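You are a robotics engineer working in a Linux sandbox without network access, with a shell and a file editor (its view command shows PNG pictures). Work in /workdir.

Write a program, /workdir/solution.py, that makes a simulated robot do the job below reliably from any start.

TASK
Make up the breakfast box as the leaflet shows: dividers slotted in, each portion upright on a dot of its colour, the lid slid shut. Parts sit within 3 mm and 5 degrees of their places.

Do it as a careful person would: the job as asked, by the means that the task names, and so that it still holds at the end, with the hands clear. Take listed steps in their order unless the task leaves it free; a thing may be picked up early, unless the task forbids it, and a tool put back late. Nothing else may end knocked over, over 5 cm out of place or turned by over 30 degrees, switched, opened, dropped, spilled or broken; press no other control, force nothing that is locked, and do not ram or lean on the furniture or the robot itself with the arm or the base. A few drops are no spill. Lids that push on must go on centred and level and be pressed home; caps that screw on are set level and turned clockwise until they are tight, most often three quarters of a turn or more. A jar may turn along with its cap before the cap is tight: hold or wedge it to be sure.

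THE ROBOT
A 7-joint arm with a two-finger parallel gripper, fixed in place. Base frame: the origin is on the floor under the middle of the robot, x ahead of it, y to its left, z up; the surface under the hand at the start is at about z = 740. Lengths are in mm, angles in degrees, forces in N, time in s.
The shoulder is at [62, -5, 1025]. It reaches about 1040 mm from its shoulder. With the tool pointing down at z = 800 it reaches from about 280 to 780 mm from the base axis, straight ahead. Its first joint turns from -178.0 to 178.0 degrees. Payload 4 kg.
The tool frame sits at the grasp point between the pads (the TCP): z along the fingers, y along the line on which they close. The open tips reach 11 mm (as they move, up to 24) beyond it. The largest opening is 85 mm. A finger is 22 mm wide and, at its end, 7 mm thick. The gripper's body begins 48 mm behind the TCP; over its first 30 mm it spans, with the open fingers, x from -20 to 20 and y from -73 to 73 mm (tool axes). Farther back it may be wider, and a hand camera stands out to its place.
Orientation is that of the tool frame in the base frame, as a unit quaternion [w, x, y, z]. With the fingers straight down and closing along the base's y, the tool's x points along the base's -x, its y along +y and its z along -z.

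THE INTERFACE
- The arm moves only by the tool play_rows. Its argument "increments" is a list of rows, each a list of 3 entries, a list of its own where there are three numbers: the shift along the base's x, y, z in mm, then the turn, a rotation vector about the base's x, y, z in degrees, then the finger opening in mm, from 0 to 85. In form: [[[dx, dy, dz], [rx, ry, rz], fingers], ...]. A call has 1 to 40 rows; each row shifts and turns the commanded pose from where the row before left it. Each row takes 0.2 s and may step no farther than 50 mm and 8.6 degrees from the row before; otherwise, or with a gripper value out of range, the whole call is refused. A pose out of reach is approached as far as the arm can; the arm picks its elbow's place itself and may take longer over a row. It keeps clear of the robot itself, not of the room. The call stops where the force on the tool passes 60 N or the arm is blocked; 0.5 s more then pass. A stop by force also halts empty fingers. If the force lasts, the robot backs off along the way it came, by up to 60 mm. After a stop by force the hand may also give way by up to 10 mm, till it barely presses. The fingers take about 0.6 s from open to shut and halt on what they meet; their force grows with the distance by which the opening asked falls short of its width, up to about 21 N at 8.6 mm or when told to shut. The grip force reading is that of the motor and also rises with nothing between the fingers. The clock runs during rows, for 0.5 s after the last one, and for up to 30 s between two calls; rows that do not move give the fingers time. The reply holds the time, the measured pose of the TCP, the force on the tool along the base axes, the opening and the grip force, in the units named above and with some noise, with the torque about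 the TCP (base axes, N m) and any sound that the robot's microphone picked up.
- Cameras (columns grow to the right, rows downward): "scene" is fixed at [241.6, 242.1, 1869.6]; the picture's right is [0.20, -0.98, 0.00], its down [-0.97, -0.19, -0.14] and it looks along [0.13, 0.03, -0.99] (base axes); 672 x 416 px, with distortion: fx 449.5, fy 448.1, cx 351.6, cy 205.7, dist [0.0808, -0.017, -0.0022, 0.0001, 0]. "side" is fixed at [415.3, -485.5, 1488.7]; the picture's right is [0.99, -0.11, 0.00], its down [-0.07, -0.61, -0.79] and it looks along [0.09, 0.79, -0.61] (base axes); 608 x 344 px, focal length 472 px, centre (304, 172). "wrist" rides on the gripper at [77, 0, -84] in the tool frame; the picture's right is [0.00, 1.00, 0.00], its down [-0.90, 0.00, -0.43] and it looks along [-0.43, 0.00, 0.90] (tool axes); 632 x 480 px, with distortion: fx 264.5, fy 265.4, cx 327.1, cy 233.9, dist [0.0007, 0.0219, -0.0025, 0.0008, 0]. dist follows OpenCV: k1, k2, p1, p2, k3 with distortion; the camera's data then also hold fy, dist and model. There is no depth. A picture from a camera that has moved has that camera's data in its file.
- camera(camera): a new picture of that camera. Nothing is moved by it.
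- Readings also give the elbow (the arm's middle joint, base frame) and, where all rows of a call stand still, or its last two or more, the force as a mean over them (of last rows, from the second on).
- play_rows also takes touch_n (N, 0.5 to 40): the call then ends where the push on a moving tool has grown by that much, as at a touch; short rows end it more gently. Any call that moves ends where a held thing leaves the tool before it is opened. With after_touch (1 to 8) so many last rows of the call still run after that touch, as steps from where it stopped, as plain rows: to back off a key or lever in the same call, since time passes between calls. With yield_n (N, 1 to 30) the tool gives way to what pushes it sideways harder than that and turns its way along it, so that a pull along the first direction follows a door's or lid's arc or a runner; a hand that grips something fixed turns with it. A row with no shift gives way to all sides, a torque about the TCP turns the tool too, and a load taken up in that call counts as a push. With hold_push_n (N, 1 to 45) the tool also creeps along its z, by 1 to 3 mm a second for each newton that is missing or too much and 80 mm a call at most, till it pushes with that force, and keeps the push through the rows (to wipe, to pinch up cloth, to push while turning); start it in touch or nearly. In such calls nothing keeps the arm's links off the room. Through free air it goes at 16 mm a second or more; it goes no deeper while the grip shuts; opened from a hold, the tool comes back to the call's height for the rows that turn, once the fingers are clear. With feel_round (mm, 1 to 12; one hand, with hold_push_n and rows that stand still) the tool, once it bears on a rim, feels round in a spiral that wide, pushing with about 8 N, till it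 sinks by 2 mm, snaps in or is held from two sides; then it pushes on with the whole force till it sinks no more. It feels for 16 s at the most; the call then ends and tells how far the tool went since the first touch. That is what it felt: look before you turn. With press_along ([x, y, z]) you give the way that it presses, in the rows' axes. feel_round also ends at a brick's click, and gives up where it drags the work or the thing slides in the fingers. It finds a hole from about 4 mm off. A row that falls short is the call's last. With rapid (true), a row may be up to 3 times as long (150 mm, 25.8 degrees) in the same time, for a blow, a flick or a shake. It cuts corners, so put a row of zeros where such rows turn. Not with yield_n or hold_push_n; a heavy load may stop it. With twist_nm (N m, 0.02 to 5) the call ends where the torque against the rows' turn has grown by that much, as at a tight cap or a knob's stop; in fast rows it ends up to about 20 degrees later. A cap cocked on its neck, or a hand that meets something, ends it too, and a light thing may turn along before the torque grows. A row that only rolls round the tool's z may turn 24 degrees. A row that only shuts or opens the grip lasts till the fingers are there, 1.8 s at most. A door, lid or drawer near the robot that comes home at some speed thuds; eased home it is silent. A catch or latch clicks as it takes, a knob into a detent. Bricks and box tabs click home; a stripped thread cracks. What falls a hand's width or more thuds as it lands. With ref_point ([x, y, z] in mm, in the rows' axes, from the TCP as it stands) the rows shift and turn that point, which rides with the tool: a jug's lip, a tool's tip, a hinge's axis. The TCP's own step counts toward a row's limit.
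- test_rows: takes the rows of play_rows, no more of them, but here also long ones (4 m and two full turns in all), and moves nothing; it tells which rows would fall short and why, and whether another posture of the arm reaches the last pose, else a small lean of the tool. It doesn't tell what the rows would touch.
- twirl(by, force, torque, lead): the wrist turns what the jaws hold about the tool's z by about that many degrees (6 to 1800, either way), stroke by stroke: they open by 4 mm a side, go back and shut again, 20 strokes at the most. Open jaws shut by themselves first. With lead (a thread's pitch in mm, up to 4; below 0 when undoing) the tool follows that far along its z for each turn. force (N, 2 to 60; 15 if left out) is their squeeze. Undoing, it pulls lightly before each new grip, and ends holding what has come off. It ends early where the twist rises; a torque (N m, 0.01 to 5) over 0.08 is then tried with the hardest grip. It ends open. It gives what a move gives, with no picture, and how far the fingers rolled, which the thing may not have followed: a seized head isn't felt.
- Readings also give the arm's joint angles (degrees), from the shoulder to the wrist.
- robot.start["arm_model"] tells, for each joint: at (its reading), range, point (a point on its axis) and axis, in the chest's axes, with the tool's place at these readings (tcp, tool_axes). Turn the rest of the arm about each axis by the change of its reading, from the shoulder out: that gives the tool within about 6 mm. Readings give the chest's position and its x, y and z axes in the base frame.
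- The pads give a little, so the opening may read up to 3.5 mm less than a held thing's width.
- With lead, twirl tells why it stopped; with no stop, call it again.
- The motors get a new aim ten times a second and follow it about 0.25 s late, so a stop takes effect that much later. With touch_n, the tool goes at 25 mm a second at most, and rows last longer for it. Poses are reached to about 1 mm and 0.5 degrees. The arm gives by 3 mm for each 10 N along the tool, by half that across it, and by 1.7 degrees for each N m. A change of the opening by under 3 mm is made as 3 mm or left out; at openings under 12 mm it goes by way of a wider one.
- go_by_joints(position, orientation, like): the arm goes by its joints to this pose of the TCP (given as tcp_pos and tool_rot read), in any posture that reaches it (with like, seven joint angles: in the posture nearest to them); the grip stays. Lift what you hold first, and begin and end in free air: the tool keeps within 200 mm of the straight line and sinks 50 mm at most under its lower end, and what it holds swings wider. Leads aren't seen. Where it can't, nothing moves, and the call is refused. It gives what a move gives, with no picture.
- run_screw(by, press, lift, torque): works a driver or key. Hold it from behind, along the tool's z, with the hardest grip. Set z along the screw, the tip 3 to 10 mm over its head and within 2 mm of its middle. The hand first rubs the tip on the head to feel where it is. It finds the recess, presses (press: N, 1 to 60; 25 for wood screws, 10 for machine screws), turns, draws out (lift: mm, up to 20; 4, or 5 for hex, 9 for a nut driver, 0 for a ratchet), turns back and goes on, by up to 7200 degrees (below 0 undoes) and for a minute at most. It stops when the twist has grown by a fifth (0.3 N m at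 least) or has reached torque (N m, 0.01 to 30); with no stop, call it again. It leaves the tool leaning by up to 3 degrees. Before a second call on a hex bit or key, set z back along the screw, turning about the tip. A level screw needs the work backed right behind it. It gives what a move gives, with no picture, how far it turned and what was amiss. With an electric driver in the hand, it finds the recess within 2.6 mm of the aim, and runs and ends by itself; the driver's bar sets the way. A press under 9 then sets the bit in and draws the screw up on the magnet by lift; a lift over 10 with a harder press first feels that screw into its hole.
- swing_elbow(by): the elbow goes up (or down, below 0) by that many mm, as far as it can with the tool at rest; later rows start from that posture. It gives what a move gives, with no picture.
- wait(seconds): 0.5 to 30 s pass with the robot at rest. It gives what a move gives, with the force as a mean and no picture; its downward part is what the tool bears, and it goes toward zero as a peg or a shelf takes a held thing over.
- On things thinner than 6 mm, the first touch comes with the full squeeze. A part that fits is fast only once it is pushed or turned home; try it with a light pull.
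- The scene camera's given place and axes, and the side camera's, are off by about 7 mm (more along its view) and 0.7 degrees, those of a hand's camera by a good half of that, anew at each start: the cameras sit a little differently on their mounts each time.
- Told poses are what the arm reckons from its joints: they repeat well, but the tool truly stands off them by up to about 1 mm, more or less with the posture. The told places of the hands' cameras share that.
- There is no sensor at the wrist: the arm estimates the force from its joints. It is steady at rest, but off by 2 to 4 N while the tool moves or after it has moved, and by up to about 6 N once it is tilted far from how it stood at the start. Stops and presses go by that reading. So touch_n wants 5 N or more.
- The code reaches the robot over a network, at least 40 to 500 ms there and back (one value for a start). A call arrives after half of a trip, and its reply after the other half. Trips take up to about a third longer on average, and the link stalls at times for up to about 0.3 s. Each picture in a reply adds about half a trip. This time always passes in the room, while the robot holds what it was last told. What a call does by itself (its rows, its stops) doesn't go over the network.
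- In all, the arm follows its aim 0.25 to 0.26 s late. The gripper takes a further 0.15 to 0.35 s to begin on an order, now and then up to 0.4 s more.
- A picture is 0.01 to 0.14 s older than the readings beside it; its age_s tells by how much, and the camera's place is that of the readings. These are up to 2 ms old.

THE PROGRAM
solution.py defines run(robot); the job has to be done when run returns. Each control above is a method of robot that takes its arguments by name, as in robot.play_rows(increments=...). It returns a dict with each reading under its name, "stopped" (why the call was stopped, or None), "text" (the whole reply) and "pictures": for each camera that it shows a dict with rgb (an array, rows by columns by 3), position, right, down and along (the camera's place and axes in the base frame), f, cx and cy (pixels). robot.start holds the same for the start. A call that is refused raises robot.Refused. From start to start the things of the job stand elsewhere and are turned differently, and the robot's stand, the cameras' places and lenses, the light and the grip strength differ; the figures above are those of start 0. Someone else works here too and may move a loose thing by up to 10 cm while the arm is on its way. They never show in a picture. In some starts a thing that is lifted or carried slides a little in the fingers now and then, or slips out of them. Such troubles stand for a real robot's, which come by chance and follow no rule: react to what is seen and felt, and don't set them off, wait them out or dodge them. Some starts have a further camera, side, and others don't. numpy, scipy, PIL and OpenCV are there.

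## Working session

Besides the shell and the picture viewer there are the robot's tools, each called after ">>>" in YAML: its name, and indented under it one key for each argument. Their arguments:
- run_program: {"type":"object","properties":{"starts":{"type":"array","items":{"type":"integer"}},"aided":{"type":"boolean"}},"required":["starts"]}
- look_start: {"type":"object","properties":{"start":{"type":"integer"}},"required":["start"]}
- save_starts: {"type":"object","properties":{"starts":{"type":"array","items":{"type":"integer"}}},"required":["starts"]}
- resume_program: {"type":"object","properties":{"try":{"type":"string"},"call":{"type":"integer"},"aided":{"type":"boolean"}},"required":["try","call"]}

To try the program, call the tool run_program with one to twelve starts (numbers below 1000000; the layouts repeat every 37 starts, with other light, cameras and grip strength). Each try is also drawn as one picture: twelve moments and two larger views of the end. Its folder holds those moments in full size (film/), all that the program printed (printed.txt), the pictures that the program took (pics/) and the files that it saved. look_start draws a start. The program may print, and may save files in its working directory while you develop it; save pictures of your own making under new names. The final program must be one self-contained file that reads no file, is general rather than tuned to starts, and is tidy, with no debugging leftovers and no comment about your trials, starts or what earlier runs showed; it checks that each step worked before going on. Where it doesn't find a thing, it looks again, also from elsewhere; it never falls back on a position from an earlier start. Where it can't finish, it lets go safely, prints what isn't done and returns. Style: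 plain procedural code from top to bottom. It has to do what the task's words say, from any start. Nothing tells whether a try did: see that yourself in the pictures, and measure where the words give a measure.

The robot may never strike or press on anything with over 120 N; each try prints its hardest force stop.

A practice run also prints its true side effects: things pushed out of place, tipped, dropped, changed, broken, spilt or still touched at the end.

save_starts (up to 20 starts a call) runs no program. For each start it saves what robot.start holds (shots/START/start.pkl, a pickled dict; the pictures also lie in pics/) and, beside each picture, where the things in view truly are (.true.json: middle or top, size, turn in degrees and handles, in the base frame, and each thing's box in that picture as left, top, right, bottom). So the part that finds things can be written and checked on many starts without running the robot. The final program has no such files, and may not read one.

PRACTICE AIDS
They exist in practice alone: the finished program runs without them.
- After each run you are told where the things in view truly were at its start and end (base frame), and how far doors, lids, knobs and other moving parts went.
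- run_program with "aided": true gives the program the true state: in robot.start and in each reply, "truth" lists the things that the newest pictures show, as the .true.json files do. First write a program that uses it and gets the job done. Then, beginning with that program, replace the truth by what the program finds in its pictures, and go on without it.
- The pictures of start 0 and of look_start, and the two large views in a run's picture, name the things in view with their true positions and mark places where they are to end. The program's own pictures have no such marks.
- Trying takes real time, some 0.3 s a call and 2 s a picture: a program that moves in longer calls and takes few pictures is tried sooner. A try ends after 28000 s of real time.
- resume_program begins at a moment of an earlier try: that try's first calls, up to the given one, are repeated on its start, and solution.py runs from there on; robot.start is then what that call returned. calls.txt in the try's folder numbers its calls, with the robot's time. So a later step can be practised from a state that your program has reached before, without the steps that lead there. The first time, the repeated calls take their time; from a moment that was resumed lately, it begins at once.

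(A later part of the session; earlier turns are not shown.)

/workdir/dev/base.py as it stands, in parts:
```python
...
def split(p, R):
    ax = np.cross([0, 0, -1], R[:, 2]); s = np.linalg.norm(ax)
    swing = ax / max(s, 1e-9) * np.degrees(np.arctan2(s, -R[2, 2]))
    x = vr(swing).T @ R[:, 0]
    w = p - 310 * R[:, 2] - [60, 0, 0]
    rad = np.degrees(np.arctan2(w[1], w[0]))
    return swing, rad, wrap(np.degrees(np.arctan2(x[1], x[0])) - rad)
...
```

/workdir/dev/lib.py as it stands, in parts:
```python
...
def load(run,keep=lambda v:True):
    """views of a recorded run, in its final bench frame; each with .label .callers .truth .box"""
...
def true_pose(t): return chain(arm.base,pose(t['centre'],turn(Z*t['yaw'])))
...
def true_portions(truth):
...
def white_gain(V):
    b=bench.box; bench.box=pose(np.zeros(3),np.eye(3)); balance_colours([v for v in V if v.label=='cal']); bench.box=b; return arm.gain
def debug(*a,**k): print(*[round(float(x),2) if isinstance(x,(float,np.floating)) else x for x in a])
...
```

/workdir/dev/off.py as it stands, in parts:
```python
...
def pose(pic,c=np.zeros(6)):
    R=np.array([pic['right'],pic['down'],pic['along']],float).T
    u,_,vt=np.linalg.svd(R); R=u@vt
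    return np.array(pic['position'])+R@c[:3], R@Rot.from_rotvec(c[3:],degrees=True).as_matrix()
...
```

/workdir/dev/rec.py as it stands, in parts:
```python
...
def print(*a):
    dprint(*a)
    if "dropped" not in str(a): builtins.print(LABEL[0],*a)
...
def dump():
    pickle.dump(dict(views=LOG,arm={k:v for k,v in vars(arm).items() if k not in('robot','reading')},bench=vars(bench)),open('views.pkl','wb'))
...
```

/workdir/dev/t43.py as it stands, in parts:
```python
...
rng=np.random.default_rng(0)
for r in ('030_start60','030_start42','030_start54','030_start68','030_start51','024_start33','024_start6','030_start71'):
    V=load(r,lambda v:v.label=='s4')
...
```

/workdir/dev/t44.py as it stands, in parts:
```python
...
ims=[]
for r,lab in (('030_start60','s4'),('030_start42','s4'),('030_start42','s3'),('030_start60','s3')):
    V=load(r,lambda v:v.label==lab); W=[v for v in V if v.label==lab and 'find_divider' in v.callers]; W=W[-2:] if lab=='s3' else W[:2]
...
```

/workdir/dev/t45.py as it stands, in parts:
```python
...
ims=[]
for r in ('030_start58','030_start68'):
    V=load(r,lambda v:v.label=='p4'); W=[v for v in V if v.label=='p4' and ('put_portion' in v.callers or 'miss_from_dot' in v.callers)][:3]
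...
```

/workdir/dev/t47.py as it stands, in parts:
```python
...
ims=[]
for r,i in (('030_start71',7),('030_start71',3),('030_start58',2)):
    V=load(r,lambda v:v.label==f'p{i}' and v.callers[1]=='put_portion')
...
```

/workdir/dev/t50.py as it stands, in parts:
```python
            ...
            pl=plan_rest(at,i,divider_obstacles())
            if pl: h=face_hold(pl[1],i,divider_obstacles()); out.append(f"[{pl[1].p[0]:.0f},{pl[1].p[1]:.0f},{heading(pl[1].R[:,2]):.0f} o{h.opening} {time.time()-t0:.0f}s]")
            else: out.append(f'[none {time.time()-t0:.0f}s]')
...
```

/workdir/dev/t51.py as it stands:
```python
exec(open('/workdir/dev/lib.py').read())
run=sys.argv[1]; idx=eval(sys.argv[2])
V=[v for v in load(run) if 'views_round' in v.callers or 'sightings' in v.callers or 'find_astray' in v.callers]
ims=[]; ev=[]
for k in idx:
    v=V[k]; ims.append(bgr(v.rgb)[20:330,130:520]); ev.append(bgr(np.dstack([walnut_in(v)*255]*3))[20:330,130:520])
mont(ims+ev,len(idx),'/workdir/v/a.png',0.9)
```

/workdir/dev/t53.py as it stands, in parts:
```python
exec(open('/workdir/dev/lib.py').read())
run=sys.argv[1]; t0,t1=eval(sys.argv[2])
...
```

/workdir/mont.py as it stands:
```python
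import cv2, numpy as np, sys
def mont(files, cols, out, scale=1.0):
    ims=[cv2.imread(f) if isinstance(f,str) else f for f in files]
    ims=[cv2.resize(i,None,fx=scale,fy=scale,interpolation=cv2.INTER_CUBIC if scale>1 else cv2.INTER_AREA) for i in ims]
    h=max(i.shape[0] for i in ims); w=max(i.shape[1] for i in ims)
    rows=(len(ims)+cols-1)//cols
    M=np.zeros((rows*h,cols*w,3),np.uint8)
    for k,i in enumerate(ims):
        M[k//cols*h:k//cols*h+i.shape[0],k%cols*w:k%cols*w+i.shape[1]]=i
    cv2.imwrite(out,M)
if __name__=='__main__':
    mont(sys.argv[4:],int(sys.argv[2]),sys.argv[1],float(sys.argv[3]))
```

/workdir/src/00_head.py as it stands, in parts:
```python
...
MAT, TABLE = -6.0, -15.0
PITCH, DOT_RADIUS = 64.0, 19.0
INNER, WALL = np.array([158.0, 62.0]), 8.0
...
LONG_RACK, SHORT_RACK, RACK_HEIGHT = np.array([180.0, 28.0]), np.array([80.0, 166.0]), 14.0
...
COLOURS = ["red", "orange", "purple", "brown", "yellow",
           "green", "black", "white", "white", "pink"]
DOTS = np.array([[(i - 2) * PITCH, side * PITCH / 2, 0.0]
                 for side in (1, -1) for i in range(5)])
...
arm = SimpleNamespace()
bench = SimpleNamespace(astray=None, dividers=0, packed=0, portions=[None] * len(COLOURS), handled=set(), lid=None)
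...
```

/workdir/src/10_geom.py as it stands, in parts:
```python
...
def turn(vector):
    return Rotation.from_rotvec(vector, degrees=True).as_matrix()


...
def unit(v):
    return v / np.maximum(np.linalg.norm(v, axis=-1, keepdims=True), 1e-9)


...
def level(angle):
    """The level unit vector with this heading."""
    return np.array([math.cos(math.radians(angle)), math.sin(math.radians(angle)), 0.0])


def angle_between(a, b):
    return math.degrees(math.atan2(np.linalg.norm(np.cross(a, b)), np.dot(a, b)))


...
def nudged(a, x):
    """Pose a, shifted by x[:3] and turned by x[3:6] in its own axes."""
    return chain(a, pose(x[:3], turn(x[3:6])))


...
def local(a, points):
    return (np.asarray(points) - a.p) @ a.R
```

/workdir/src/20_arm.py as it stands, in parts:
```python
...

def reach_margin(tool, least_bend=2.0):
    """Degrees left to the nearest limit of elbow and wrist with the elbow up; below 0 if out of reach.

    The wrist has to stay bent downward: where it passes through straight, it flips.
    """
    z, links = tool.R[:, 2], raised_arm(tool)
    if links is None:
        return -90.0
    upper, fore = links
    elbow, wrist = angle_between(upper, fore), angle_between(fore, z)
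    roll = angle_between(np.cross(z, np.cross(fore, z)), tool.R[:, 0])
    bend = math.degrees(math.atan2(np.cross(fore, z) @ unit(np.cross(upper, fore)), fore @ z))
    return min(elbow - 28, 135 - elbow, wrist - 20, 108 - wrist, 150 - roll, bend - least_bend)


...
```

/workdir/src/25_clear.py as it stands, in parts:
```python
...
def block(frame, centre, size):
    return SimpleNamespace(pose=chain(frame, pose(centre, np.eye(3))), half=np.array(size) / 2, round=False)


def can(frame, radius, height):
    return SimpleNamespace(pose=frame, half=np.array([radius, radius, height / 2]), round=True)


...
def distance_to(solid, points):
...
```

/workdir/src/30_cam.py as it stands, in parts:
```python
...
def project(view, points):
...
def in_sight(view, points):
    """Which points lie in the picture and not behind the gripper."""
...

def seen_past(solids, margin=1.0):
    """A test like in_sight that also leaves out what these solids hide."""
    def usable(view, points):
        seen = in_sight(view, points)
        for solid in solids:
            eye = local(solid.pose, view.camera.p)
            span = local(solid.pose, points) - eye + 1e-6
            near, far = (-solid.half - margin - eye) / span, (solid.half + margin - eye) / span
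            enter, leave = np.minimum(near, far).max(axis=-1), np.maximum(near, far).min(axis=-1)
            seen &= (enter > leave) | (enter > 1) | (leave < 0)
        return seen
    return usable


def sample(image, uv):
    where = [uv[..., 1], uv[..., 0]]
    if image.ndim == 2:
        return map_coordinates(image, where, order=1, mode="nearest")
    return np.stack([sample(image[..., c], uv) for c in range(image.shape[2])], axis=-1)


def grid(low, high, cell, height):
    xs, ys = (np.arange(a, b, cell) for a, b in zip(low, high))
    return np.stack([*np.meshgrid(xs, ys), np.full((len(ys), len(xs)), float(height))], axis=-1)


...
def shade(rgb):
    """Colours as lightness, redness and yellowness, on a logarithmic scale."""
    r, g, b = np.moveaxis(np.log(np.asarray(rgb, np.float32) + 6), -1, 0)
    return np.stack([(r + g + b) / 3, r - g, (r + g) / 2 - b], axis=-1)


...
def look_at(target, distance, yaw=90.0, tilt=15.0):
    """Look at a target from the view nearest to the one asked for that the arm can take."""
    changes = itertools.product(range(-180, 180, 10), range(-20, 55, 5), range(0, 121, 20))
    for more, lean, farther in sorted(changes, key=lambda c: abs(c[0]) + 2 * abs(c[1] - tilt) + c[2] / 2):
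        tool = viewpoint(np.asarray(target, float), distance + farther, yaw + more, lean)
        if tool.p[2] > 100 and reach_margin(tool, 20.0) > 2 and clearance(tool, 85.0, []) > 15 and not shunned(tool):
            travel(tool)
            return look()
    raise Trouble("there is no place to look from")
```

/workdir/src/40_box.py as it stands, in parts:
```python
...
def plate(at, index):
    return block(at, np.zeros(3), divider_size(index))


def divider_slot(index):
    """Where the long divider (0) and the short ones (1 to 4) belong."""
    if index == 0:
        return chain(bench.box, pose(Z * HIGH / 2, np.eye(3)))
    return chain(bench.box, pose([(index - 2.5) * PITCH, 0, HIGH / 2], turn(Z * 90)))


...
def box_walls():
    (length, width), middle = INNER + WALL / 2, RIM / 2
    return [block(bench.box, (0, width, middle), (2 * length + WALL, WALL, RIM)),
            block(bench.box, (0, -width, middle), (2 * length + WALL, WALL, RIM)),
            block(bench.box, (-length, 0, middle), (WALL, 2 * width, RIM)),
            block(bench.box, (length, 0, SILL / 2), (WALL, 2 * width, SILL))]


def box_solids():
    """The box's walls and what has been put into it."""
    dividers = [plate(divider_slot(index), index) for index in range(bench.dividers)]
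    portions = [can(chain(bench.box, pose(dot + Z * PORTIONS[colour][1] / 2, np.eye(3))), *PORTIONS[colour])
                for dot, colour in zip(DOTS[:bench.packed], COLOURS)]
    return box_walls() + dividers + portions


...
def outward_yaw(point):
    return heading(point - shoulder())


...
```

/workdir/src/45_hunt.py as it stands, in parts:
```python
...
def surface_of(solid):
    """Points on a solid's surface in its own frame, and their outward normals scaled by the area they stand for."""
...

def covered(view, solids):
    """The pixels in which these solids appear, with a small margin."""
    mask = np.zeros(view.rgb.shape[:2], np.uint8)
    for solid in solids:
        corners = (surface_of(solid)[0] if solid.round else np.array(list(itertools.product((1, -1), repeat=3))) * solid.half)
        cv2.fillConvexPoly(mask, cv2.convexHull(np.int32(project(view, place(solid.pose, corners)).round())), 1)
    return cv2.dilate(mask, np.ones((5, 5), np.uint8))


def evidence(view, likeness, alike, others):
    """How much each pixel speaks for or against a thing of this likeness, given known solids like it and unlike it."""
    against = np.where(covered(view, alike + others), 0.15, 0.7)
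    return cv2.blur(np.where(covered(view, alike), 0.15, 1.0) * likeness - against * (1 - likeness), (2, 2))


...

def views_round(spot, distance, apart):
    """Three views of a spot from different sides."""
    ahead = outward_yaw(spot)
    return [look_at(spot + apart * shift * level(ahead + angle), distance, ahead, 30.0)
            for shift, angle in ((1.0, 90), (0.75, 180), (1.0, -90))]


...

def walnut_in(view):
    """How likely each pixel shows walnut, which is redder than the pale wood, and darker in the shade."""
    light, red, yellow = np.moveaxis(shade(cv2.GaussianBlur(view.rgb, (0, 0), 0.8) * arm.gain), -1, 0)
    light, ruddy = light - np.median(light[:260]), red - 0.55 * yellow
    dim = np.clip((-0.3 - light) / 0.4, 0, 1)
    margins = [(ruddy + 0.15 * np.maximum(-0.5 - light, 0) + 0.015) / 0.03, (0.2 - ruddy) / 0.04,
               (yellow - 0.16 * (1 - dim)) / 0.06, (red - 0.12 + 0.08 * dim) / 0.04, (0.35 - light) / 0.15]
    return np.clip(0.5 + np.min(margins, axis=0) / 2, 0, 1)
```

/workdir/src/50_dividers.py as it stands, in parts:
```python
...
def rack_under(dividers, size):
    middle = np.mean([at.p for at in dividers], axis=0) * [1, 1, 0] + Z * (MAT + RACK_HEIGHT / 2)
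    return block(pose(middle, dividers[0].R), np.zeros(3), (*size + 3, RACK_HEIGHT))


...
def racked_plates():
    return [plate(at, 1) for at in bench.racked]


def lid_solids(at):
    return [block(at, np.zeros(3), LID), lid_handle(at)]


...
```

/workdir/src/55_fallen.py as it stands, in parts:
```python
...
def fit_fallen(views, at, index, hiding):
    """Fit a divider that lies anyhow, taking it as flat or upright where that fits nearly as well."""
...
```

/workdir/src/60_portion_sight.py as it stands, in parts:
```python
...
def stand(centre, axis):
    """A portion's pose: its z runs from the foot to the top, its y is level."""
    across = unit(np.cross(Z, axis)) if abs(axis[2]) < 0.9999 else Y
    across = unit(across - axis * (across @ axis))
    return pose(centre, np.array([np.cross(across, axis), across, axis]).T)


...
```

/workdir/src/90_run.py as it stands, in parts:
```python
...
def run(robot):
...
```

View /workdir/v/a.png

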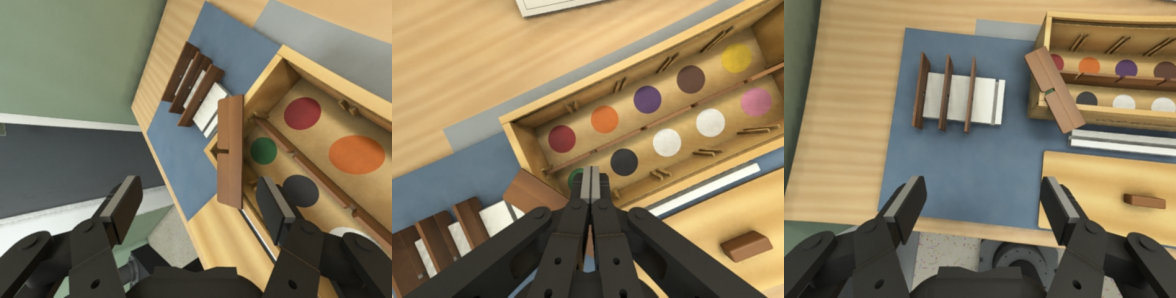

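```bash
cd /workdir && python3 - <<'E'
def sub(f,a,b,n=1):
    s=open(f).read(); assert s.count(a)>=1,(f,a); open(f,'w').write(s.replace(a,b) if n==0 else s.replace(a,b,n))
f='src/30_cam.py'
s=open(f).read()
a=s.index('def seen_past('); b=s.index('def sample(')
s=s[:a]+'''def first_hit(solids, eye, points, margin):
    """The part of the way from the eye to each point at which it first meets one of these solids, each taken as a block."""
    part = np.full(np.shape(points)[:-1], np.inf)
    for solid in solids:
        start = local(solid.pose, eye)
        span = local(solid.pose, points) - start + 1e-6
        near, far = (-solid.half - margin - start) / span, (solid.half + margin - start) / span
        enter, leave = np.minimum(near, far).max(axis=-1), np.maximum(near, far).min(axis=-1)
        part = np.where((enter <= leave) & (leave >= 0), np.minimum(part, enter), part)
    return part


def seen_past(solids, margin=1.0):
    """A test like in_sight that also leaves out what these solids hide."""
    return lambda view, points: in_sight(view, points) & (first_hit(solids, view.camera.p, points, margin) > 1)


'''+s[b:]
s=s.replace('reach_margin(tool, 20.0) > 2','reach_margin(tool, 20.0, 127.0) > 2')
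open(f,'w').write(s)
sub('src/20_arm.py','def reach_margin(tool, least_bend=2.0):','def reach_margin(tool, least_bend=2.0, most_elbow=135.0):')
sub('src/20_arm.py','135 - elbow','most_elbow - elbow')
f='src/45_hunt.py'
s=open(f).read()
a=s.index('def covered('); b=s.index('def walnut_in')
s=s[:a]+'''def clue_from(view, likeness, alike, others):
    """How much each pixel speaks for or against a thing of this likeness, and how far off the known solids are there."""
    rows, columns = likeness.shape
    pixels = grid((0.5, 0.5), (columns, rows), 2.0, 0.0)[..., :2]
    lens = np.c_[np.eye(3, 2) * view.focal, [*view.centre, 1]]
    slopes = cv2.undistortPoints(pixels.reshape(-1, 1, 2), lens, view.dist).reshape(pixels.shape)
    rays, eye = unit(np.dstack([slopes, np.ones(slopes.shape[:2])])) @ view.camera.R.T, view.camera.p
    to_alike, to_others = first_hit(alike, eye, eye + rays, 1.5), first_hit(others, eye, eye + rays, 0.0)
    depth, news, free = (cv2.resize(np.float32(image), (columns, rows), interpolation=cv2.INTER_NEAREST) for image in (
        np.minimum(to_alike, to_others), np.where(to_alike < to_others + 4, 0.1, 1.0), in_sight(view, eye + 200 * rays)))
    return SimpleNamespace(view=view, depth=depth, evidence=free * cv2.blur(news * likeness - 0.7 * (1 - likeness), (3, 3)))


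def evidence_at(clue, points):
    uv = np.clip(np.int32(project(clue.view, points) + 0.5), 0, np.array(clue.depth.shape[::-1]) - 1)
    spots = uv[..., 1], uv[..., 0]
    return clue.evidence[spots] * (np.linalg.norm(points - clue.view.camera.p, axis=-1) < clue.depth[spots] + 2)


def hunt_scores(clues, shape, centres, turns, solids):
    """How well a shape in each of these poses covers the evidence in the views, neither sunk into anything nor afloat."""
    points, normals = (np.float32(part @ turns.as_matrix().transpose(0, 2, 1)) for part in surface_of(shape))
    points += centres[:, None]
    cover = np.mean([np.sum(np.maximum(np.einsum("nkj,nj->nk", normals, unit(clue.view.camera.p - centres)), 0)
                            * evidence_at(clue, points), axis=1) for clue in clues], axis=0)
    points = points[:, ::3]
    near = [solid for solid in solids if distance_to(solid, centres).min() < shape.half.max() + 20]
    gaps = np.min([points[..., 2] - TABLE] + [distance_to(solid, points) for solid in near], axis=0)
    props = np.minimum(gaps, points[..., 2] - MAT)
    afloat = np.max([np.where((points - centres[:, None]) @ side > -8, props, 50).min(axis=1)
                     for side in (X, -X, Y, -Y)], axis=0)
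    return (4 * cover / np.linalg.norm(normals[0], axis=1).sum()
            - 0.05 * np.maximum(-gaps, 0).mean(axis=1) - 0.02 * np.maximum(afloat - 8, 0))


def guesses_among(points, shape, random):
    """Poses of a shape that lies along pairs of these points."""
    length, count = 2 * shape.half.max(), 2500
    starts, ends = random.choice(points, count), random.choice(points, (count, 12))
    spans = np.linalg.norm(ends - starts[:, None], axis=2)
    spans[spans > length] = 0
    span = spans.max(axis=1)[:, None]
    along = unit(ends[np.arange(count), spans.argmax(axis=1)] - starts + 1e-3)
    across = unit(np.cross(along, random.normal(size=(count, 3))))
    axes = np.roll([along, across, np.cross(along, across)], shape.half.argmax(), axis=0)
    centres = starts + along * (span + (length - span) * random.uniform(-1, 1, (count, 1))) / 2
    return centres, Rotation.from_matrix(axes.transpose(1, 2, 0))


def hunt(clues, shape, spot, reach, solids):
    """The likeliest poses of a shape that lies anyhow within reach of a spot, with their scores; found by breeding guesses."""
    random, found = np.random.default_rng(0), []
    points = random.uniform((*spot[:2] - reach, TABLE), (*spot[:2] + reach, 90.0), (400000, 3))
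    votes = np.array([evidence_at(clue, points) for clue in clues])
    points = points[(votes.min(axis=0) > -0.3) & (np.sum(votes > 0.4, axis=0) >= 2)]
    levers = np.hypot(shape.half[[1, 2, 0]], shape.half[[2, 0, 1]])
    while len(points) > 8 and len(found) < 3:
        centres, turns = guesses_among(points, shape, random)
        for size in np.geomspace(1.0, 0.05, 20):
            parents = np.tile(np.argsort(-hunt_scores(clues, shape, centres, turns, solids))[:20], 16)
            jitter = random.normal(0, size, (len(parents), 6)) * random.integers(0, 2, (len(parents), 6))
            jitter[:20] = 0
            centres = centres[parents] + turns[parents].apply(jitter[:, :3] * 8)
            turns = turns[parents] * Rotation.from_rotvec(jitter[:, 3:] * 8 / levers)
        best = SimpleNamespace(pose=pose(centres[0], turns[0].as_matrix()), half=shape.half, round=shape.round)
        found.append((float(hunt_scores(clues, shape, centres[:1], turns[:1], solids)[0]), best.pose))
        points = points[distance_to(best, points) > 25]
    return sorted(found, key=lambda candidate: -candidate[0])


def views_round(spot, distance, apart, sides=3):
    """Views of a spot from different sides."""
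    ahead = outward_yaw(spot)
    return [look_at(spot + apart * shift * level(ahead + angle), distance, ahead, 30.0)
            for shift, angle in ((1.0, 90), (0.75, 180), (1.0, -90), (1.3, 0))[:sides]]


def sightings(shape, likeness, last, alike, others):
    """Look for a fallen thing, first where it last was; yields each likely pose with the clues from close by."""
    def clues_round(spot, distance, apart):
        return [clue_from(view, likeness(view), alike, others) for view in views_round(spot, distance, apart, 4)]

    size = shape.half.max()
    for spot in np.array([last * [1, 1, 0], bench.box.p, (-280, -100, 0), (0, -160, 0), (280, -100, 0), (450, -60, 0)]):
        for score, at in hunt(clues_round(spot, 300.0, 110.0), shape, spot, 220.0 + size, alike + others)[:2]:
            debug("far", at.p, score)
            if score > 0.12:
                clues = clues_round(at.p, 160.0 + 0.7 * size, 90.0)
                for score, seen in hunt(clues, shape, at.p, 40.0 + size, alike + others)[:1]:
                    debug("near", seen.p, score)
                    if score > 0.15:
                        yield seen, clues


'''+s[b:]
open(f,'w').write(s)
f='src/40_box.py'
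sub(f,'''def box_solids():''','''def box_floor():
    return block(bench.box, Z * MAT / 2, (*2 * (INNER + WALL), -MAT))


def dot_solids(colours):
    return [block(bench.box, dot, (2 * DOT_RADIUS, 2 * DOT_RADIUS, 0.0)) for dot, colour in zip(DOTS, COLOURS) if colour in colours]


def box_solids():''')
E
cat > dev/t54.py <<'E'
exec(open('/workdir/dev/lib.py').read())
import time
from multiprocessing import Pool
RUNS=sys.argv[1].split(',')
def sets(run):
    V=load(run,lambda v:'views_round' in v.callers); out=[]; cur=[]
    for v in V:
        if 'views_round' in v.callers and v.label[0]=='s' and v.label[1].isdigit():
            cur.append(v)
            if len(cur)==N: out.append(cur); cur=[]
        else: cur=[]
    return V,out
N=int(sys.argv[2]); STEP=int(sys.argv[3])
def world(V,S):
    T0=V[0].truth; v=S[-1]; index=int(v.label[1]); bench.box=v.box; bench.dividers=v.dividers; bench.packed=0
    D0=[true_pose(t) for t in T0 if 'divider' in t['name']]
    allT={}
    for w in S:
        for t in w.truth: allT[(t['name'],tuple(np.round(t['centre'])))]=t
    T=list(allT.values())
    D=[(true_pose(t),t) for t in T if ('short' if index else 'long') in t['name']]
    sh=[true_pose(t) for t in T if 'short' in t['name'] and t['tilt']<2 and abs(true_pose(t).p[2]-14.6)<1 and true_pose(t).p[0]<-215]
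    sh=sorted(sh,key=lambda p:p.p[0])[:4-index if index else 4]
    fallen=[(p,t) for p,t in D if all(np.linalg.norm(p.p-q.p)>2 for q in sh+[divider_slot(i) for i in range(index)])]
    bench.racked=sh; bench.racks=[rack_under(D0[:1],LONG_RACK),rack_under(D0[1:5],SHORT_RACK)]
    bench.loose_lid=[true_pose(t) for t in T0 if 'lid' in t['name']][0]; bench.loose_lid.p[2]=-3.5
    ports=[can(stand(p,a),r,h) for c,p,a,r,h,_ in true_portions(T0)]
    lid,handle=lid_solids(bench.loose_lid)
    return index,fallen,box_solids()[4:]+racked_plates()+[handle]+ports+dot_solids(('red','brown')),box_walls()+[box_floor()]+bench.racks+[lid]
def work(run):
    V,SS=sets(run); L=[]; last=None
    for k,S in enumerate(SS):
        index,fallen,alike,others=world(V,S)
        if not fallen: continue
        p,t=fallen[0]
        spot=np.mean([v.camera.p+v.camera.R@turn(X*12.0)@Z*(v.camera.p[2]/-(v.camera.R@turn(X*12.0)@Z)[2]) for v in S],0)
        near=np.mean([v.camera.p[2] for v in S])<(272 if index else 285)
        key=(tuple(np.round(p.p/4)),near)
        if key==last or np.linalg.norm((spot-p.p)[:2])>(70 if near else 200) or (STEP==1)!=near: continue
        last=key; t0=time.time()
        clues=[clue_from(v,walnut_in(v),alike,others) for v in S]; sh=plate(p,index)
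        F=hunt(clues,sh,spot,(40 if near else 220)+sh.half.max(),alike+others)
        s=f"{run[-3:]} {k} s{index} true {p.p.round(0)} t{t['tilt']}"
        if F:
            sc,at=F[0]; s+=f" | {sc:.2f} err {(at.p-p.p).round(1)} t{90-abs(90-angle_between(at.R[:,2],Z)):.0f} next {[round(f[0],2) for f in F[1:]]}"
            if near and 'fit' in sys.argv:
                at,share=fit_fallen(clues,at,index,alike+others); s+=f" | {share:.2f} {(at.p-p.p).round(1)} t{90-abs(90-angle_between(at.R[:,2],Z)):.0f}"
        L.append(s.replace('  ',' ').replace('  ',' ')+f" {time.time()-t0:.0f}s")
    return L
def debug(*a): pass
with Pool(2) as P:
    for L in P.map(work,RUNS): print('\n'.join(L))
E
time python3 dev/t54.py 039_start56,039_start51,039_start6,039_start71,038_start6 3 1
```

```text
t56 1 s0 true [-10. -82. 11.] t0 | 0.63 err [18.1 15.1 -7. ] t67 next [0.62, 0.46] 3s
t56 3 s0 true [-10. -77. 11.] t15 | 0.73 err [-0.3 2. -4.8] t14 next [0.72, 0.63] 3s
t56 9 s0 true [-10. -76. 11.] t0 | 0.45 err [-15.1 2.4 1.2] t5 next [0.22, 0.21] 3s
t51 1 s0 true [ -0. -102. 15.] t10 | 0.24 err [ 0.7 3.2 -12.5] t18 next [0.17, 0.08] 3s
t51 11 s1 true [-199. -56. 11.] t0 | 0.44 err [-0.8 2.7 0.8] t3 next [0.08, -0.08] 3s
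t51 13 s2 true [-181. -61. 9.] t36 | 0.79 err [ 2.9 3.1 -3.4] t36 next [0.19, 0.15] 3s
t51 15 s3 true [-117. 6. 34.] t98 | 0.70 err [ 18. -5.3 -29.4] t86 next [0.66, 0.62] 2s
t51 26 s3 true [-142. 24. 64.] t90 | 1.27 err [ 0. 0.5 -2.3] t84 next [1.11, 0.75] 3s
t51 28 s3 true [-155. 29. 64.] t90 | 1.40 err [ 1.4 0.5 -1.5] t83 next [1.4, 1.4] 2s
t51 30 s3 true [-191. 58. -4.] t90 | 1.21 err [ 1.7 1.7 -3.6] t89 next [1.21, 1.21] 2s
rt6 1 s0 true [ 9. -10. 29.] t91 | 1.30 err [-13.2 3.9 -11.3] t83 next [1.3, 1.26] 3s
rt6 25 s1 true [-191. -44. -4.] t90 | 1.02 err [ 1.1 1.7 -6.3] t79 next [1.02, 1.02] 3s
rt6 33 s1 true [-191. -59. -4.] t90 | 1.11 err [ 0.7 0.8 -6. ] t80 next [1.11, 1.11] 3s
rt6 35 s1 true [-136. -37. 64.] t90 | 1.27 err [ 1.6 0. -1.3] t87 next [1.26, 1.26] 2s
rt6 37 s1 true [-148. -45. 64.] t90 | 1.29 err [ 0.6 1. -1.8] t89 next [1.29, 1.29] 2s
rt6 39 s1 true [-135. -38. 64.] t90 | 1.27 err [ 1.2 -0.3 -1. ] t90 next [1.27, 1.27] 2s
rt6 41 s1 true [-147. -46. 64.] t90 | 1.29 err [ 1.3 0.5 -1. ] t89 next [1.28, 1.28] 3s
rt6 43 s1 true [-135. -38. 64.] t90 | 1.26 err [ 1.1 -0. -1.3] t89 next [1.26, 1.26] 2s
rt6 45 s1 true [-148. -47. 64.] t90 | 1.28 err [ 1. 1. -1.4] t88 next [1.27, 1.27] 2s
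rt6 47 s1 true [-135. -38. 64.] t90 | 1.26 err [ 1.7 0.6 -1.5] t89 next [1.26, 1.26] 2s
rt6 49 s1 true [-147. -46. 64.] t90 | 1.26 err [ 0.3 1.5 -1.6] t87 next [1.26, 1.26] 2s
rt6 51 s1 true [-136. -37. 64.] t90 | 1.28 err [ 2. 0.1 -0.1] t90 next [1.27, 1.27] 2s
rt6 53 s1 true [-148. -45. 64.] t90 | 1.30 err [ 1.3 0.8 -1.9] t88 next [1.3, 1.18] 3s
rt6 55 s1 true [-135. -38. 64.] t90 | 1.25 err [ 1.1 0.9 -0.9] t89 next [1.24, 1.24] 2s
rt6 57 s1 true [-149. -46. 64.] t90 | 1.28 err [ 1.3 1.2 -1.5] t89 next [1.28, 1.18] 2s
rt6 59 s1 true [-135. -38. 64.] t90 | 1.26 err [ 0.9 0.4 -1.8] t87 next [1.26, 1.26] 2s
t71 1 s0 true [ 1. -86. 12.] t74 | 1.43 err [12.4 0.3 0.6] t66 next [1.4, 1.35] 3s
t71 3 s0 true [-39. -87. 9.] t90 | 1.03 err [ 1.1 0.5 -4.3] t75 next [1.0, 0.99] 3s
t71 15 s0 true [-53. 8. 38.] t90 | 1.44 err [-2. 1.4 -6.3] t84 next [1.4, 1.32] 3s
t71 26 s1 true [-143. -53. -5.] t90 | 1.01 err [-0.4 0.7 -5.1] t75 next [1.01, 1.01] 3s
t71 28 s1 true [-150. -56. -5.] t90 | 1.05 err [ 1.5 2.1 -6.7] t81 next [1.05, 1.05] 3s
t71 30 s1 true [-73. -60. 63.] t90 | 1.19 err [-1.2 0.9 -1. ] t88 next [1.19, 1.18] 3s
t71 32 s2 true [-285. -91. 9.] t90 | 1.03 err [-1.7 -0. -3. ] t83 next [0.94, 0.94] 2s
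t71 34 s2 true [-307. -92. 9.] t90 | 1.04 err [-2. -0.7 -2.8] t85 next [1.04, 0.94] 2s
t71 36 s2 true [-46. -34. 43.] t106 | 1.15 err [-41.5 -21.2 19.3] t83 next [0.93, 0.8] 3s
t71 38 s2 true [-47. -32. 42.] t106 | 1.19 err [-41.1 -23.3 20.1] t88 next [0.92, 0.79] 2s
t71 44 s2 true [-47. -29. 42.] t105 | 1.10 err [-32.5 -25. 20.3] t83 next [0.96, 0.94] 2s
t71 46 s2 true [-48. -30. 42.] t106 | 1.11 err [-31.7 -23.9 22.5] t79 next [0.98, 0.91] 3s
t71 48 s2 true [-49. -29. 42.] t105 | 1.13 err [-31.5 -25.8 20. ] t88 next [0.96, 0.93] 2s
t71 54 s3 true [-433. -64. -14.] t90 | 1.48 err [-1.1 0.1 -0.1] t90 next [1.48, 1.48] 2s
rt6 7 s0 true [ -1. -99. 14.] t0 | 0.26 err [ 2.8 1.2 -11.6] t2 next [0.11, 0.06] 3s
rt6 15 s1 true [-176. -43. 10.] t0 | 0.34 err [5.3 4. 0.2] t12 next [0.13] 2s
real	0m58.840s
user	1m51.469s
sys	0m3.497s
```

```bash
cd /workdir && python3 dev/t51.py 039_start56 '(3,4,5)' && cp v/a.png v/b.png && python3 dev/t51.py 039_start51 '(45,46,47)' && python3 mont.py v/a.png 1 1.0 v/b.png v/a.png
```

```text
(no output)
```

View /workdir/v/a.png

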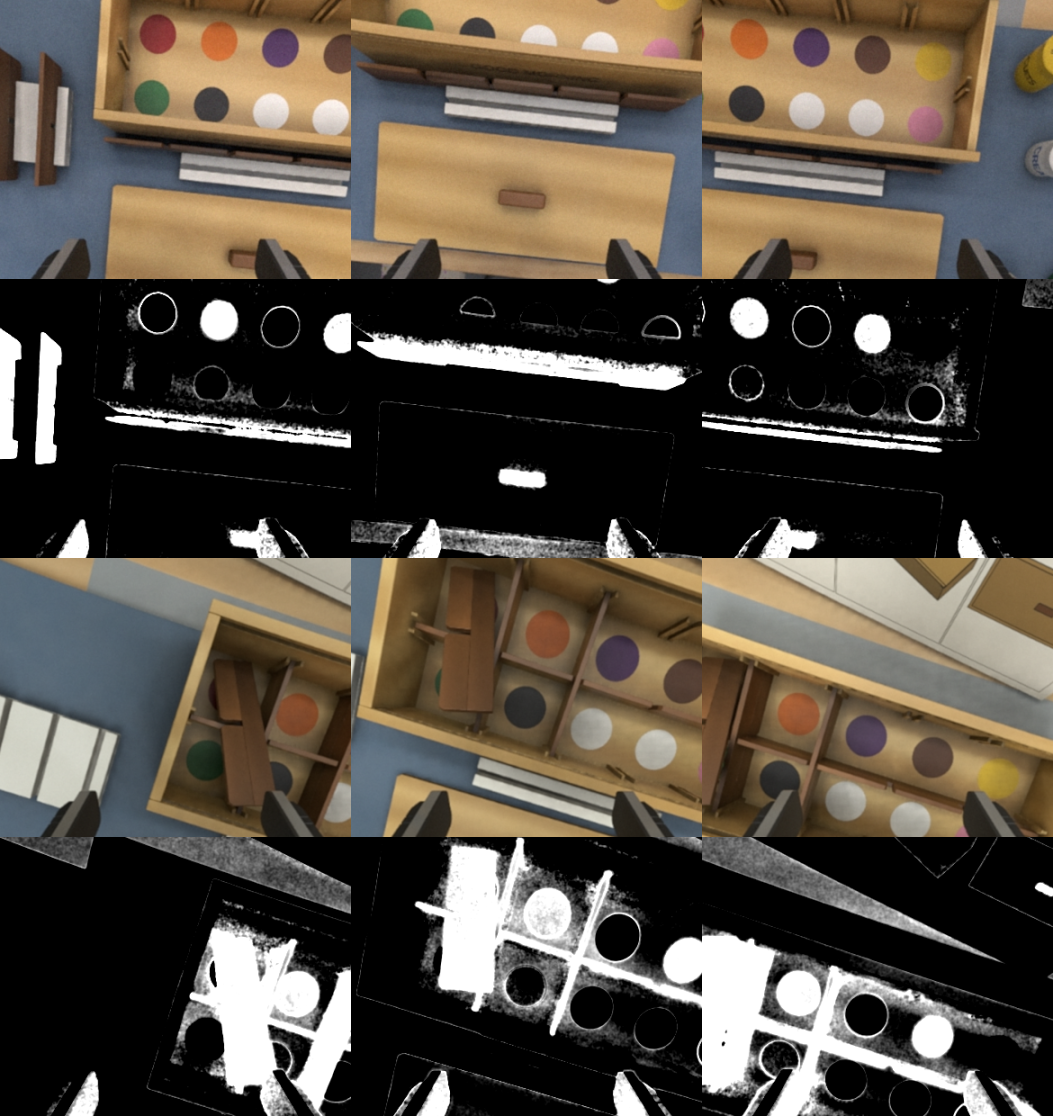

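```bash
cd /workdir && cat > dev/t55.py <<'E'
exec(open('/workdir/dev/lib.py').read())
def rays_of(view):
    rows,columns=view.rgb.shape[:2]
    pixels = grid((0, 0), (columns, rows), 2.0, 0.0)[..., :2]
    lens = np.c_[np.eye(3, 2) * view.focal, [*view.centre, 1]]
    slopes = cv2.undistortPoints(pixels.reshape(-1, 1, 2), lens, view.dist).reshape(pixels.shape)
    return unit(np.dstack([slopes, np.ones(slopes.shape[:2])])) @ view.camera.R.T
out={}
for run in ['039_start56','039_start51','039_start6','039_start71','030_start42','030_start54','030_start58','030_start60','030_start68']+[f'010_start{r}' for r in (31,23,15,34,33,7,19,26)]:
    try: V=load(run,lambda v:v.on_hand and not v.held and (v.label[:1]=='s' and v.label[1:2].isdigit() or v.label=='cal'))
    except Exception as e: print(run,e); continue
    g=white_gain(V); P=[]
    V=[v for v in V if v.rgb is not None and v.label[0]=='s' and v.truth and v.box]
    for v in V[::max(1,len(V)//22)]:
        bench.box=v.box; bench.dividers=0; bench.packed=0
        D=[]; bad=False
        for t in v.truth:
            if 'divider' in t['name']:
                p=true_pose(t); i=int('short' in t['name'])
                if t['tilt']<2: D.append(plate(p,i))
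                elif abs(t['tilt']-90)<1: D.append(plate(nudged(p,[0,0,0,90,0,0]),i))
                else: bad=True
        if bad or not D: continue
        eye=v.camera.p; r=rays_of(v); e=eye+r
        racks=[block(pose([-290,-72,1],np.eye(3)),0*X,(90,176,16)),block(pose([0,-99,1],np.eye(3)),0*X,(186,32,16))]
        dd=first_hit(D,eye,e,-1.0); dD=first_hit(D,eye,e,4.0); dw=first_hit(box_walls()+[box_floor()],eye,e,-1.0); dW=first_hit(box_walls()+racks,eye,e,2.0); dots=first_hit(dot_solids(COLOURS),eye,e,2.0)
        free=in_sight(v,eye+200*r)
        pos=cv2.erode(np.uint8((dd<dW)&free),np.ones((2,2)))>0; neg=cv2.erode(np.uint8((dw<np.minimum(dD,dots))&free),np.ones((3,3)))>0
        tone=shade(cv2.GaussianBlur(v.rgb,(0,0),0.8)*arm.gain); tone[...,0]-=np.median(tone[:260,:,0]); tone=tone[::2,::2]
        P.append(np.c_[tone[pos],np.ones(pos.sum())]); P.append(np.c_[tone[neg],np.zeros(neg.sum())])
    if P: out[run]=np.vstack(P); print(run,g,len(out[run]),out[run][:,3].mean().round(2))
pickle.dump(out,open('/workdir/dev/woods.pkl','wb'))
ims=[]
for run,A in list(out.items())[:12]:
    im=np.zeros((240,320,3),np.float32)
    for c,ch in ((1,2),(0,1)):
        B=A[A[:,3]==c]; H=np.histogram2d(B[:,1]-0.55*B[:,2],B[:,0],bins=(240,320),range=((-0.3,0.3),(-2.4,0.8)))[0][::-1]
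        im[...,ch]=np.log1p(H)/np.log1p(H.max())*400
    im[120]=80; im[:,[40,140,240]]=80; im[[80,160]]=40
    im=np.uint8(np.clip(im,0,255)); cv2.putText(im,run,(4,14),0,0.45,(255,255,255)); ims.append(im)
mont(ims,4,'/workdir/v/a.png')
E
time python3 dev/t55.py
```

```text
Traceback (most recent call last):
  File "/workdir/dev/t55.py", line 12, in <module>
    g=white_gain(V); P=[]
  File "<string>", line 43, in white_gain
  File "/workdir/src/40_box.py", line 134, in balance_colours
    dark = np.mean([np.log(np.median(np.vstack([sample(view.rgb, project(view, ring)) for view in views]), axis=0))
                                     ~~~~~~~~~^^^^^^^^^^^^^^^^^^^^^^^^^^^^^^^^^^^^^^^^^^^^^^^^^^^^^^^^^^^
ValueError: need at least one array to concatenate

real	0m1.107s
user	0m1.177s
sys	0m0.132s
```

View /workdir/v/a.png

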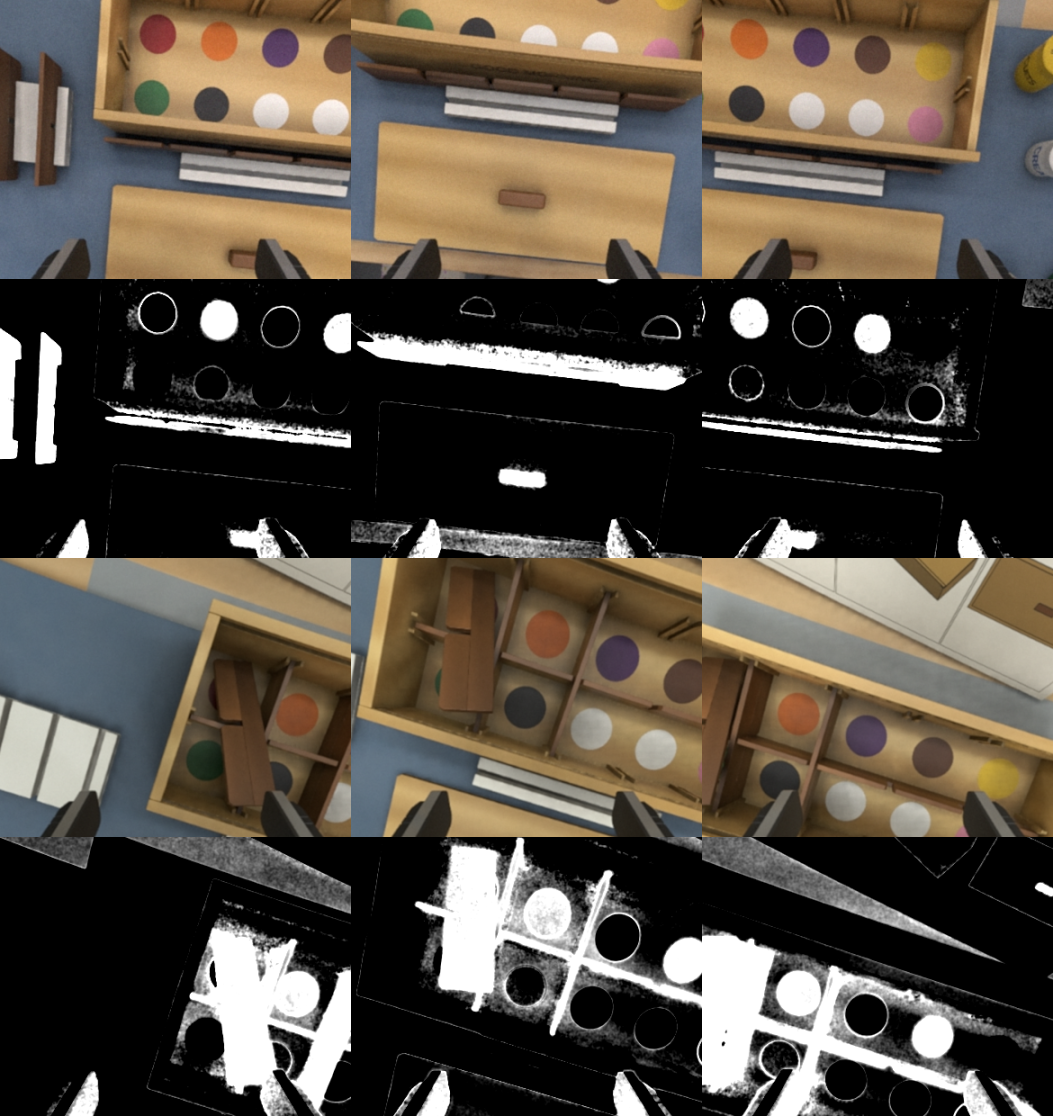

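```bash
cd /workdir && sed -i "s/if v.label=='cal'\]/if v.label[:3]=='cal']/" dev/lib.py && sed -i "s/or v.label=='cal'))/or v.label[:3]=='cal'))/" dev/t55.py && python3 dev/t55.py 2>&1 | tail -18
```

```text
039_start56 [0.96 1.01 1.04] 221587 0.24
039_start51 [0.97 0.98 1.05] 93031 0.32
039_start6 [0.95 0.97 1.08] 221354 0.38
039_start71 [0.95 0.99 1.06] 94554 0.34
030_start42 [0.93 0.99 1.09] 27855 0.2
030_start54 [0.95 1.   1.05] 151286 0.23
030_start58 [0.99 0.98 1.02] 145628 0.23
030_start60 [0.89 1.   1.13] 149503 0.29
030_start68 [0.94 1.   1.07] 155981 0.23
Traceback (most recent call last):
  File "/workdir/dev/t55.py", line 13, in <module>
    V=[v for v in V if v.rgb is not None and v.label[0]=='s' and v.truth and v.box]
                                             ~~~~~~~^^^
IndexError: string index out of range
```

```bash
cd /workdir && sed -i "s/and v.label\[0\]=='s' and v.truth/and v.label[:1]=='s' and v.truth/; s/+\[f'010_start{r}' for r in (31,23,15,34,33,7,19,26)\]/+['024_start33','029_start33','030_start71']/" dev/t55.py && python3 dev/t55.py 2>&1 | tail -3
```

```text
    return _nx.concatenate(arrs, 0, dtype=dtype, casting=casting)
           ~~~~~~~~~~~~~~~^^^^^^^^^^^^^^^^^^^^^^^^^^^^^^^^^^^^^^^
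ValueError: need at least one array to concatenate
```

View /workdir/v/a.png

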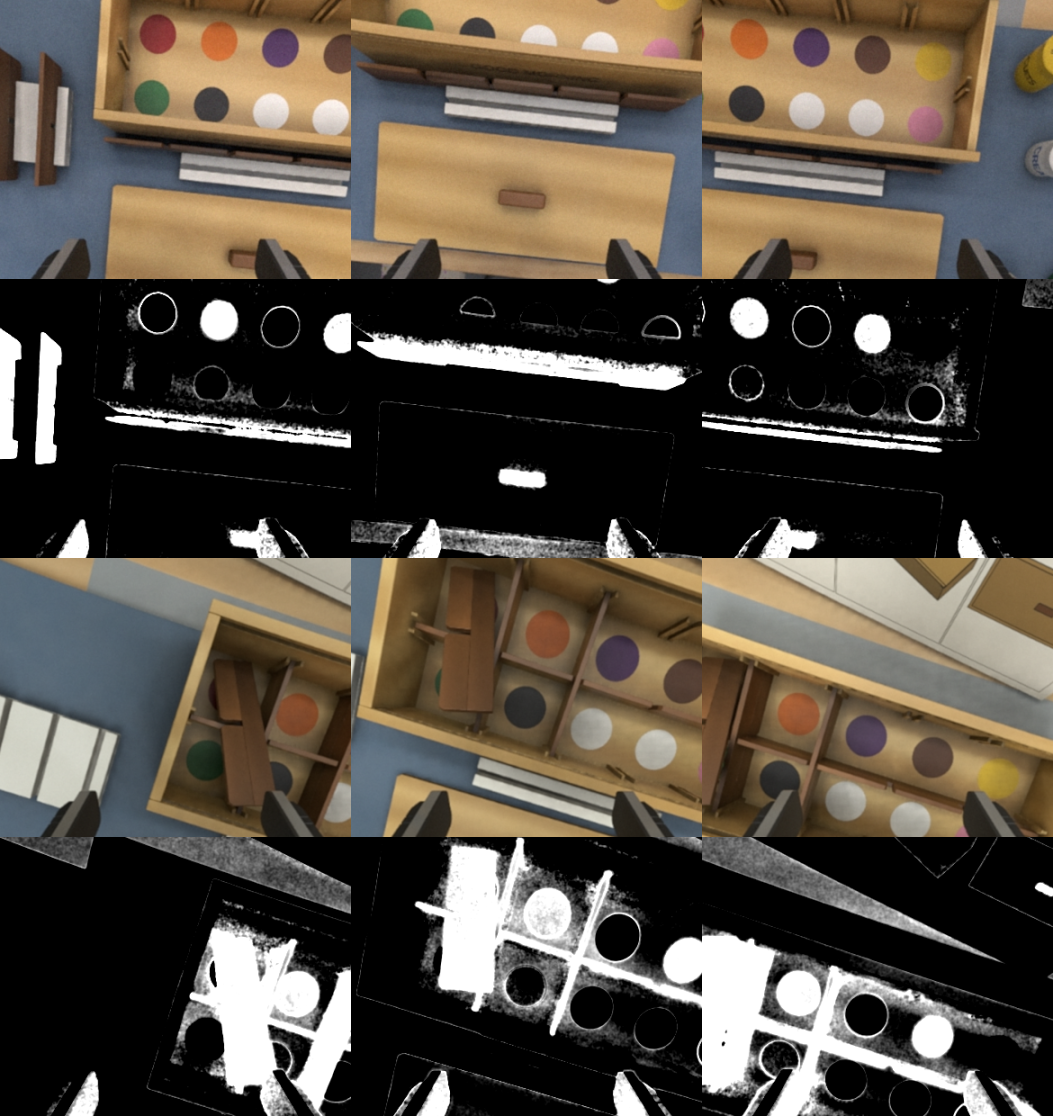

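```bash
cd /workdir && sed -i "s/+\['024_start33','029_start33','030_start71'\]//" dev/t55.py && rm v/a.png && python3 dev/t55.py 2>&1 | tail -2; ls v/a.png
```

```text
030_start60 [0.89 1.   1.13] 149503 0.29
030_start68 [0.94 1.   1.07] 155981 0.23
v/a.png
```

View /workdir/v/a.png

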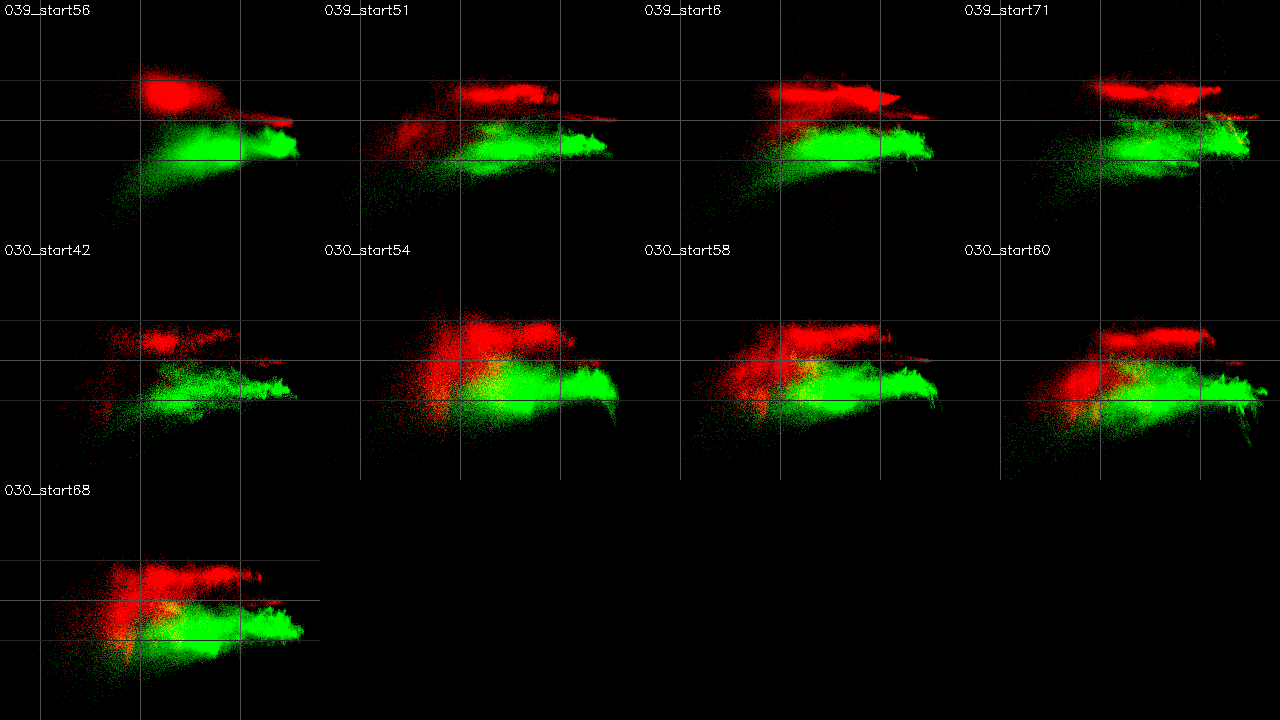

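```bash
cd /workdir && cat > dev/t56.py <<'E'
import pickle,numpy as np,cv2,sys
sys.path.append('/workdir'); from mont import mont
D=pickle.load(open('dev/woods.pkl','rb')); rng=np.random.default_rng(0)
A=np.vstack([a[rng.integers(0,len(a),60000)] for a in D.values()])
ims=[]
for lo,hi in ((-2.5,-1.4),(-1.4,-1.1),(-1.1,-0.85),(-0.85,-0.6),(-0.6,-0.3),(-0.3,0.6)):
    im=np.zeros((240,330,3),np.float32); S=A[(A[:,0]>lo)&(A[:,0]<=hi)]
    for c,ch in ((1,2),(0,1)):
        B=S[S[:,3]==c]; H=np.histogram2d(B[:,1],B[:,2],bins=(240,330),range=((0,0.6),(0,1.1)))[0][::-1]
        H=cv2.GaussianBlur(H,(0,0),1.0); im[...,ch]=np.sqrt(H/H.max())*330
    im[::40]+=40; im[:,::60]+=40
    im=np.uint8(np.clip(im,0,255)); cv2.line(im,(0,240),(327,0),(255,255,255)); cv2.putText(im,f'{lo}..{hi} n={int(S[:,3].sum())}/{int((1-S[:,3]).sum())}',(4,14),0,0.45,(255,255,255)); ims.append(im)
mont(ims,3,'/workdir/v/a.png')
E
python3 dev/t56.py
```

```text
(no output)
```

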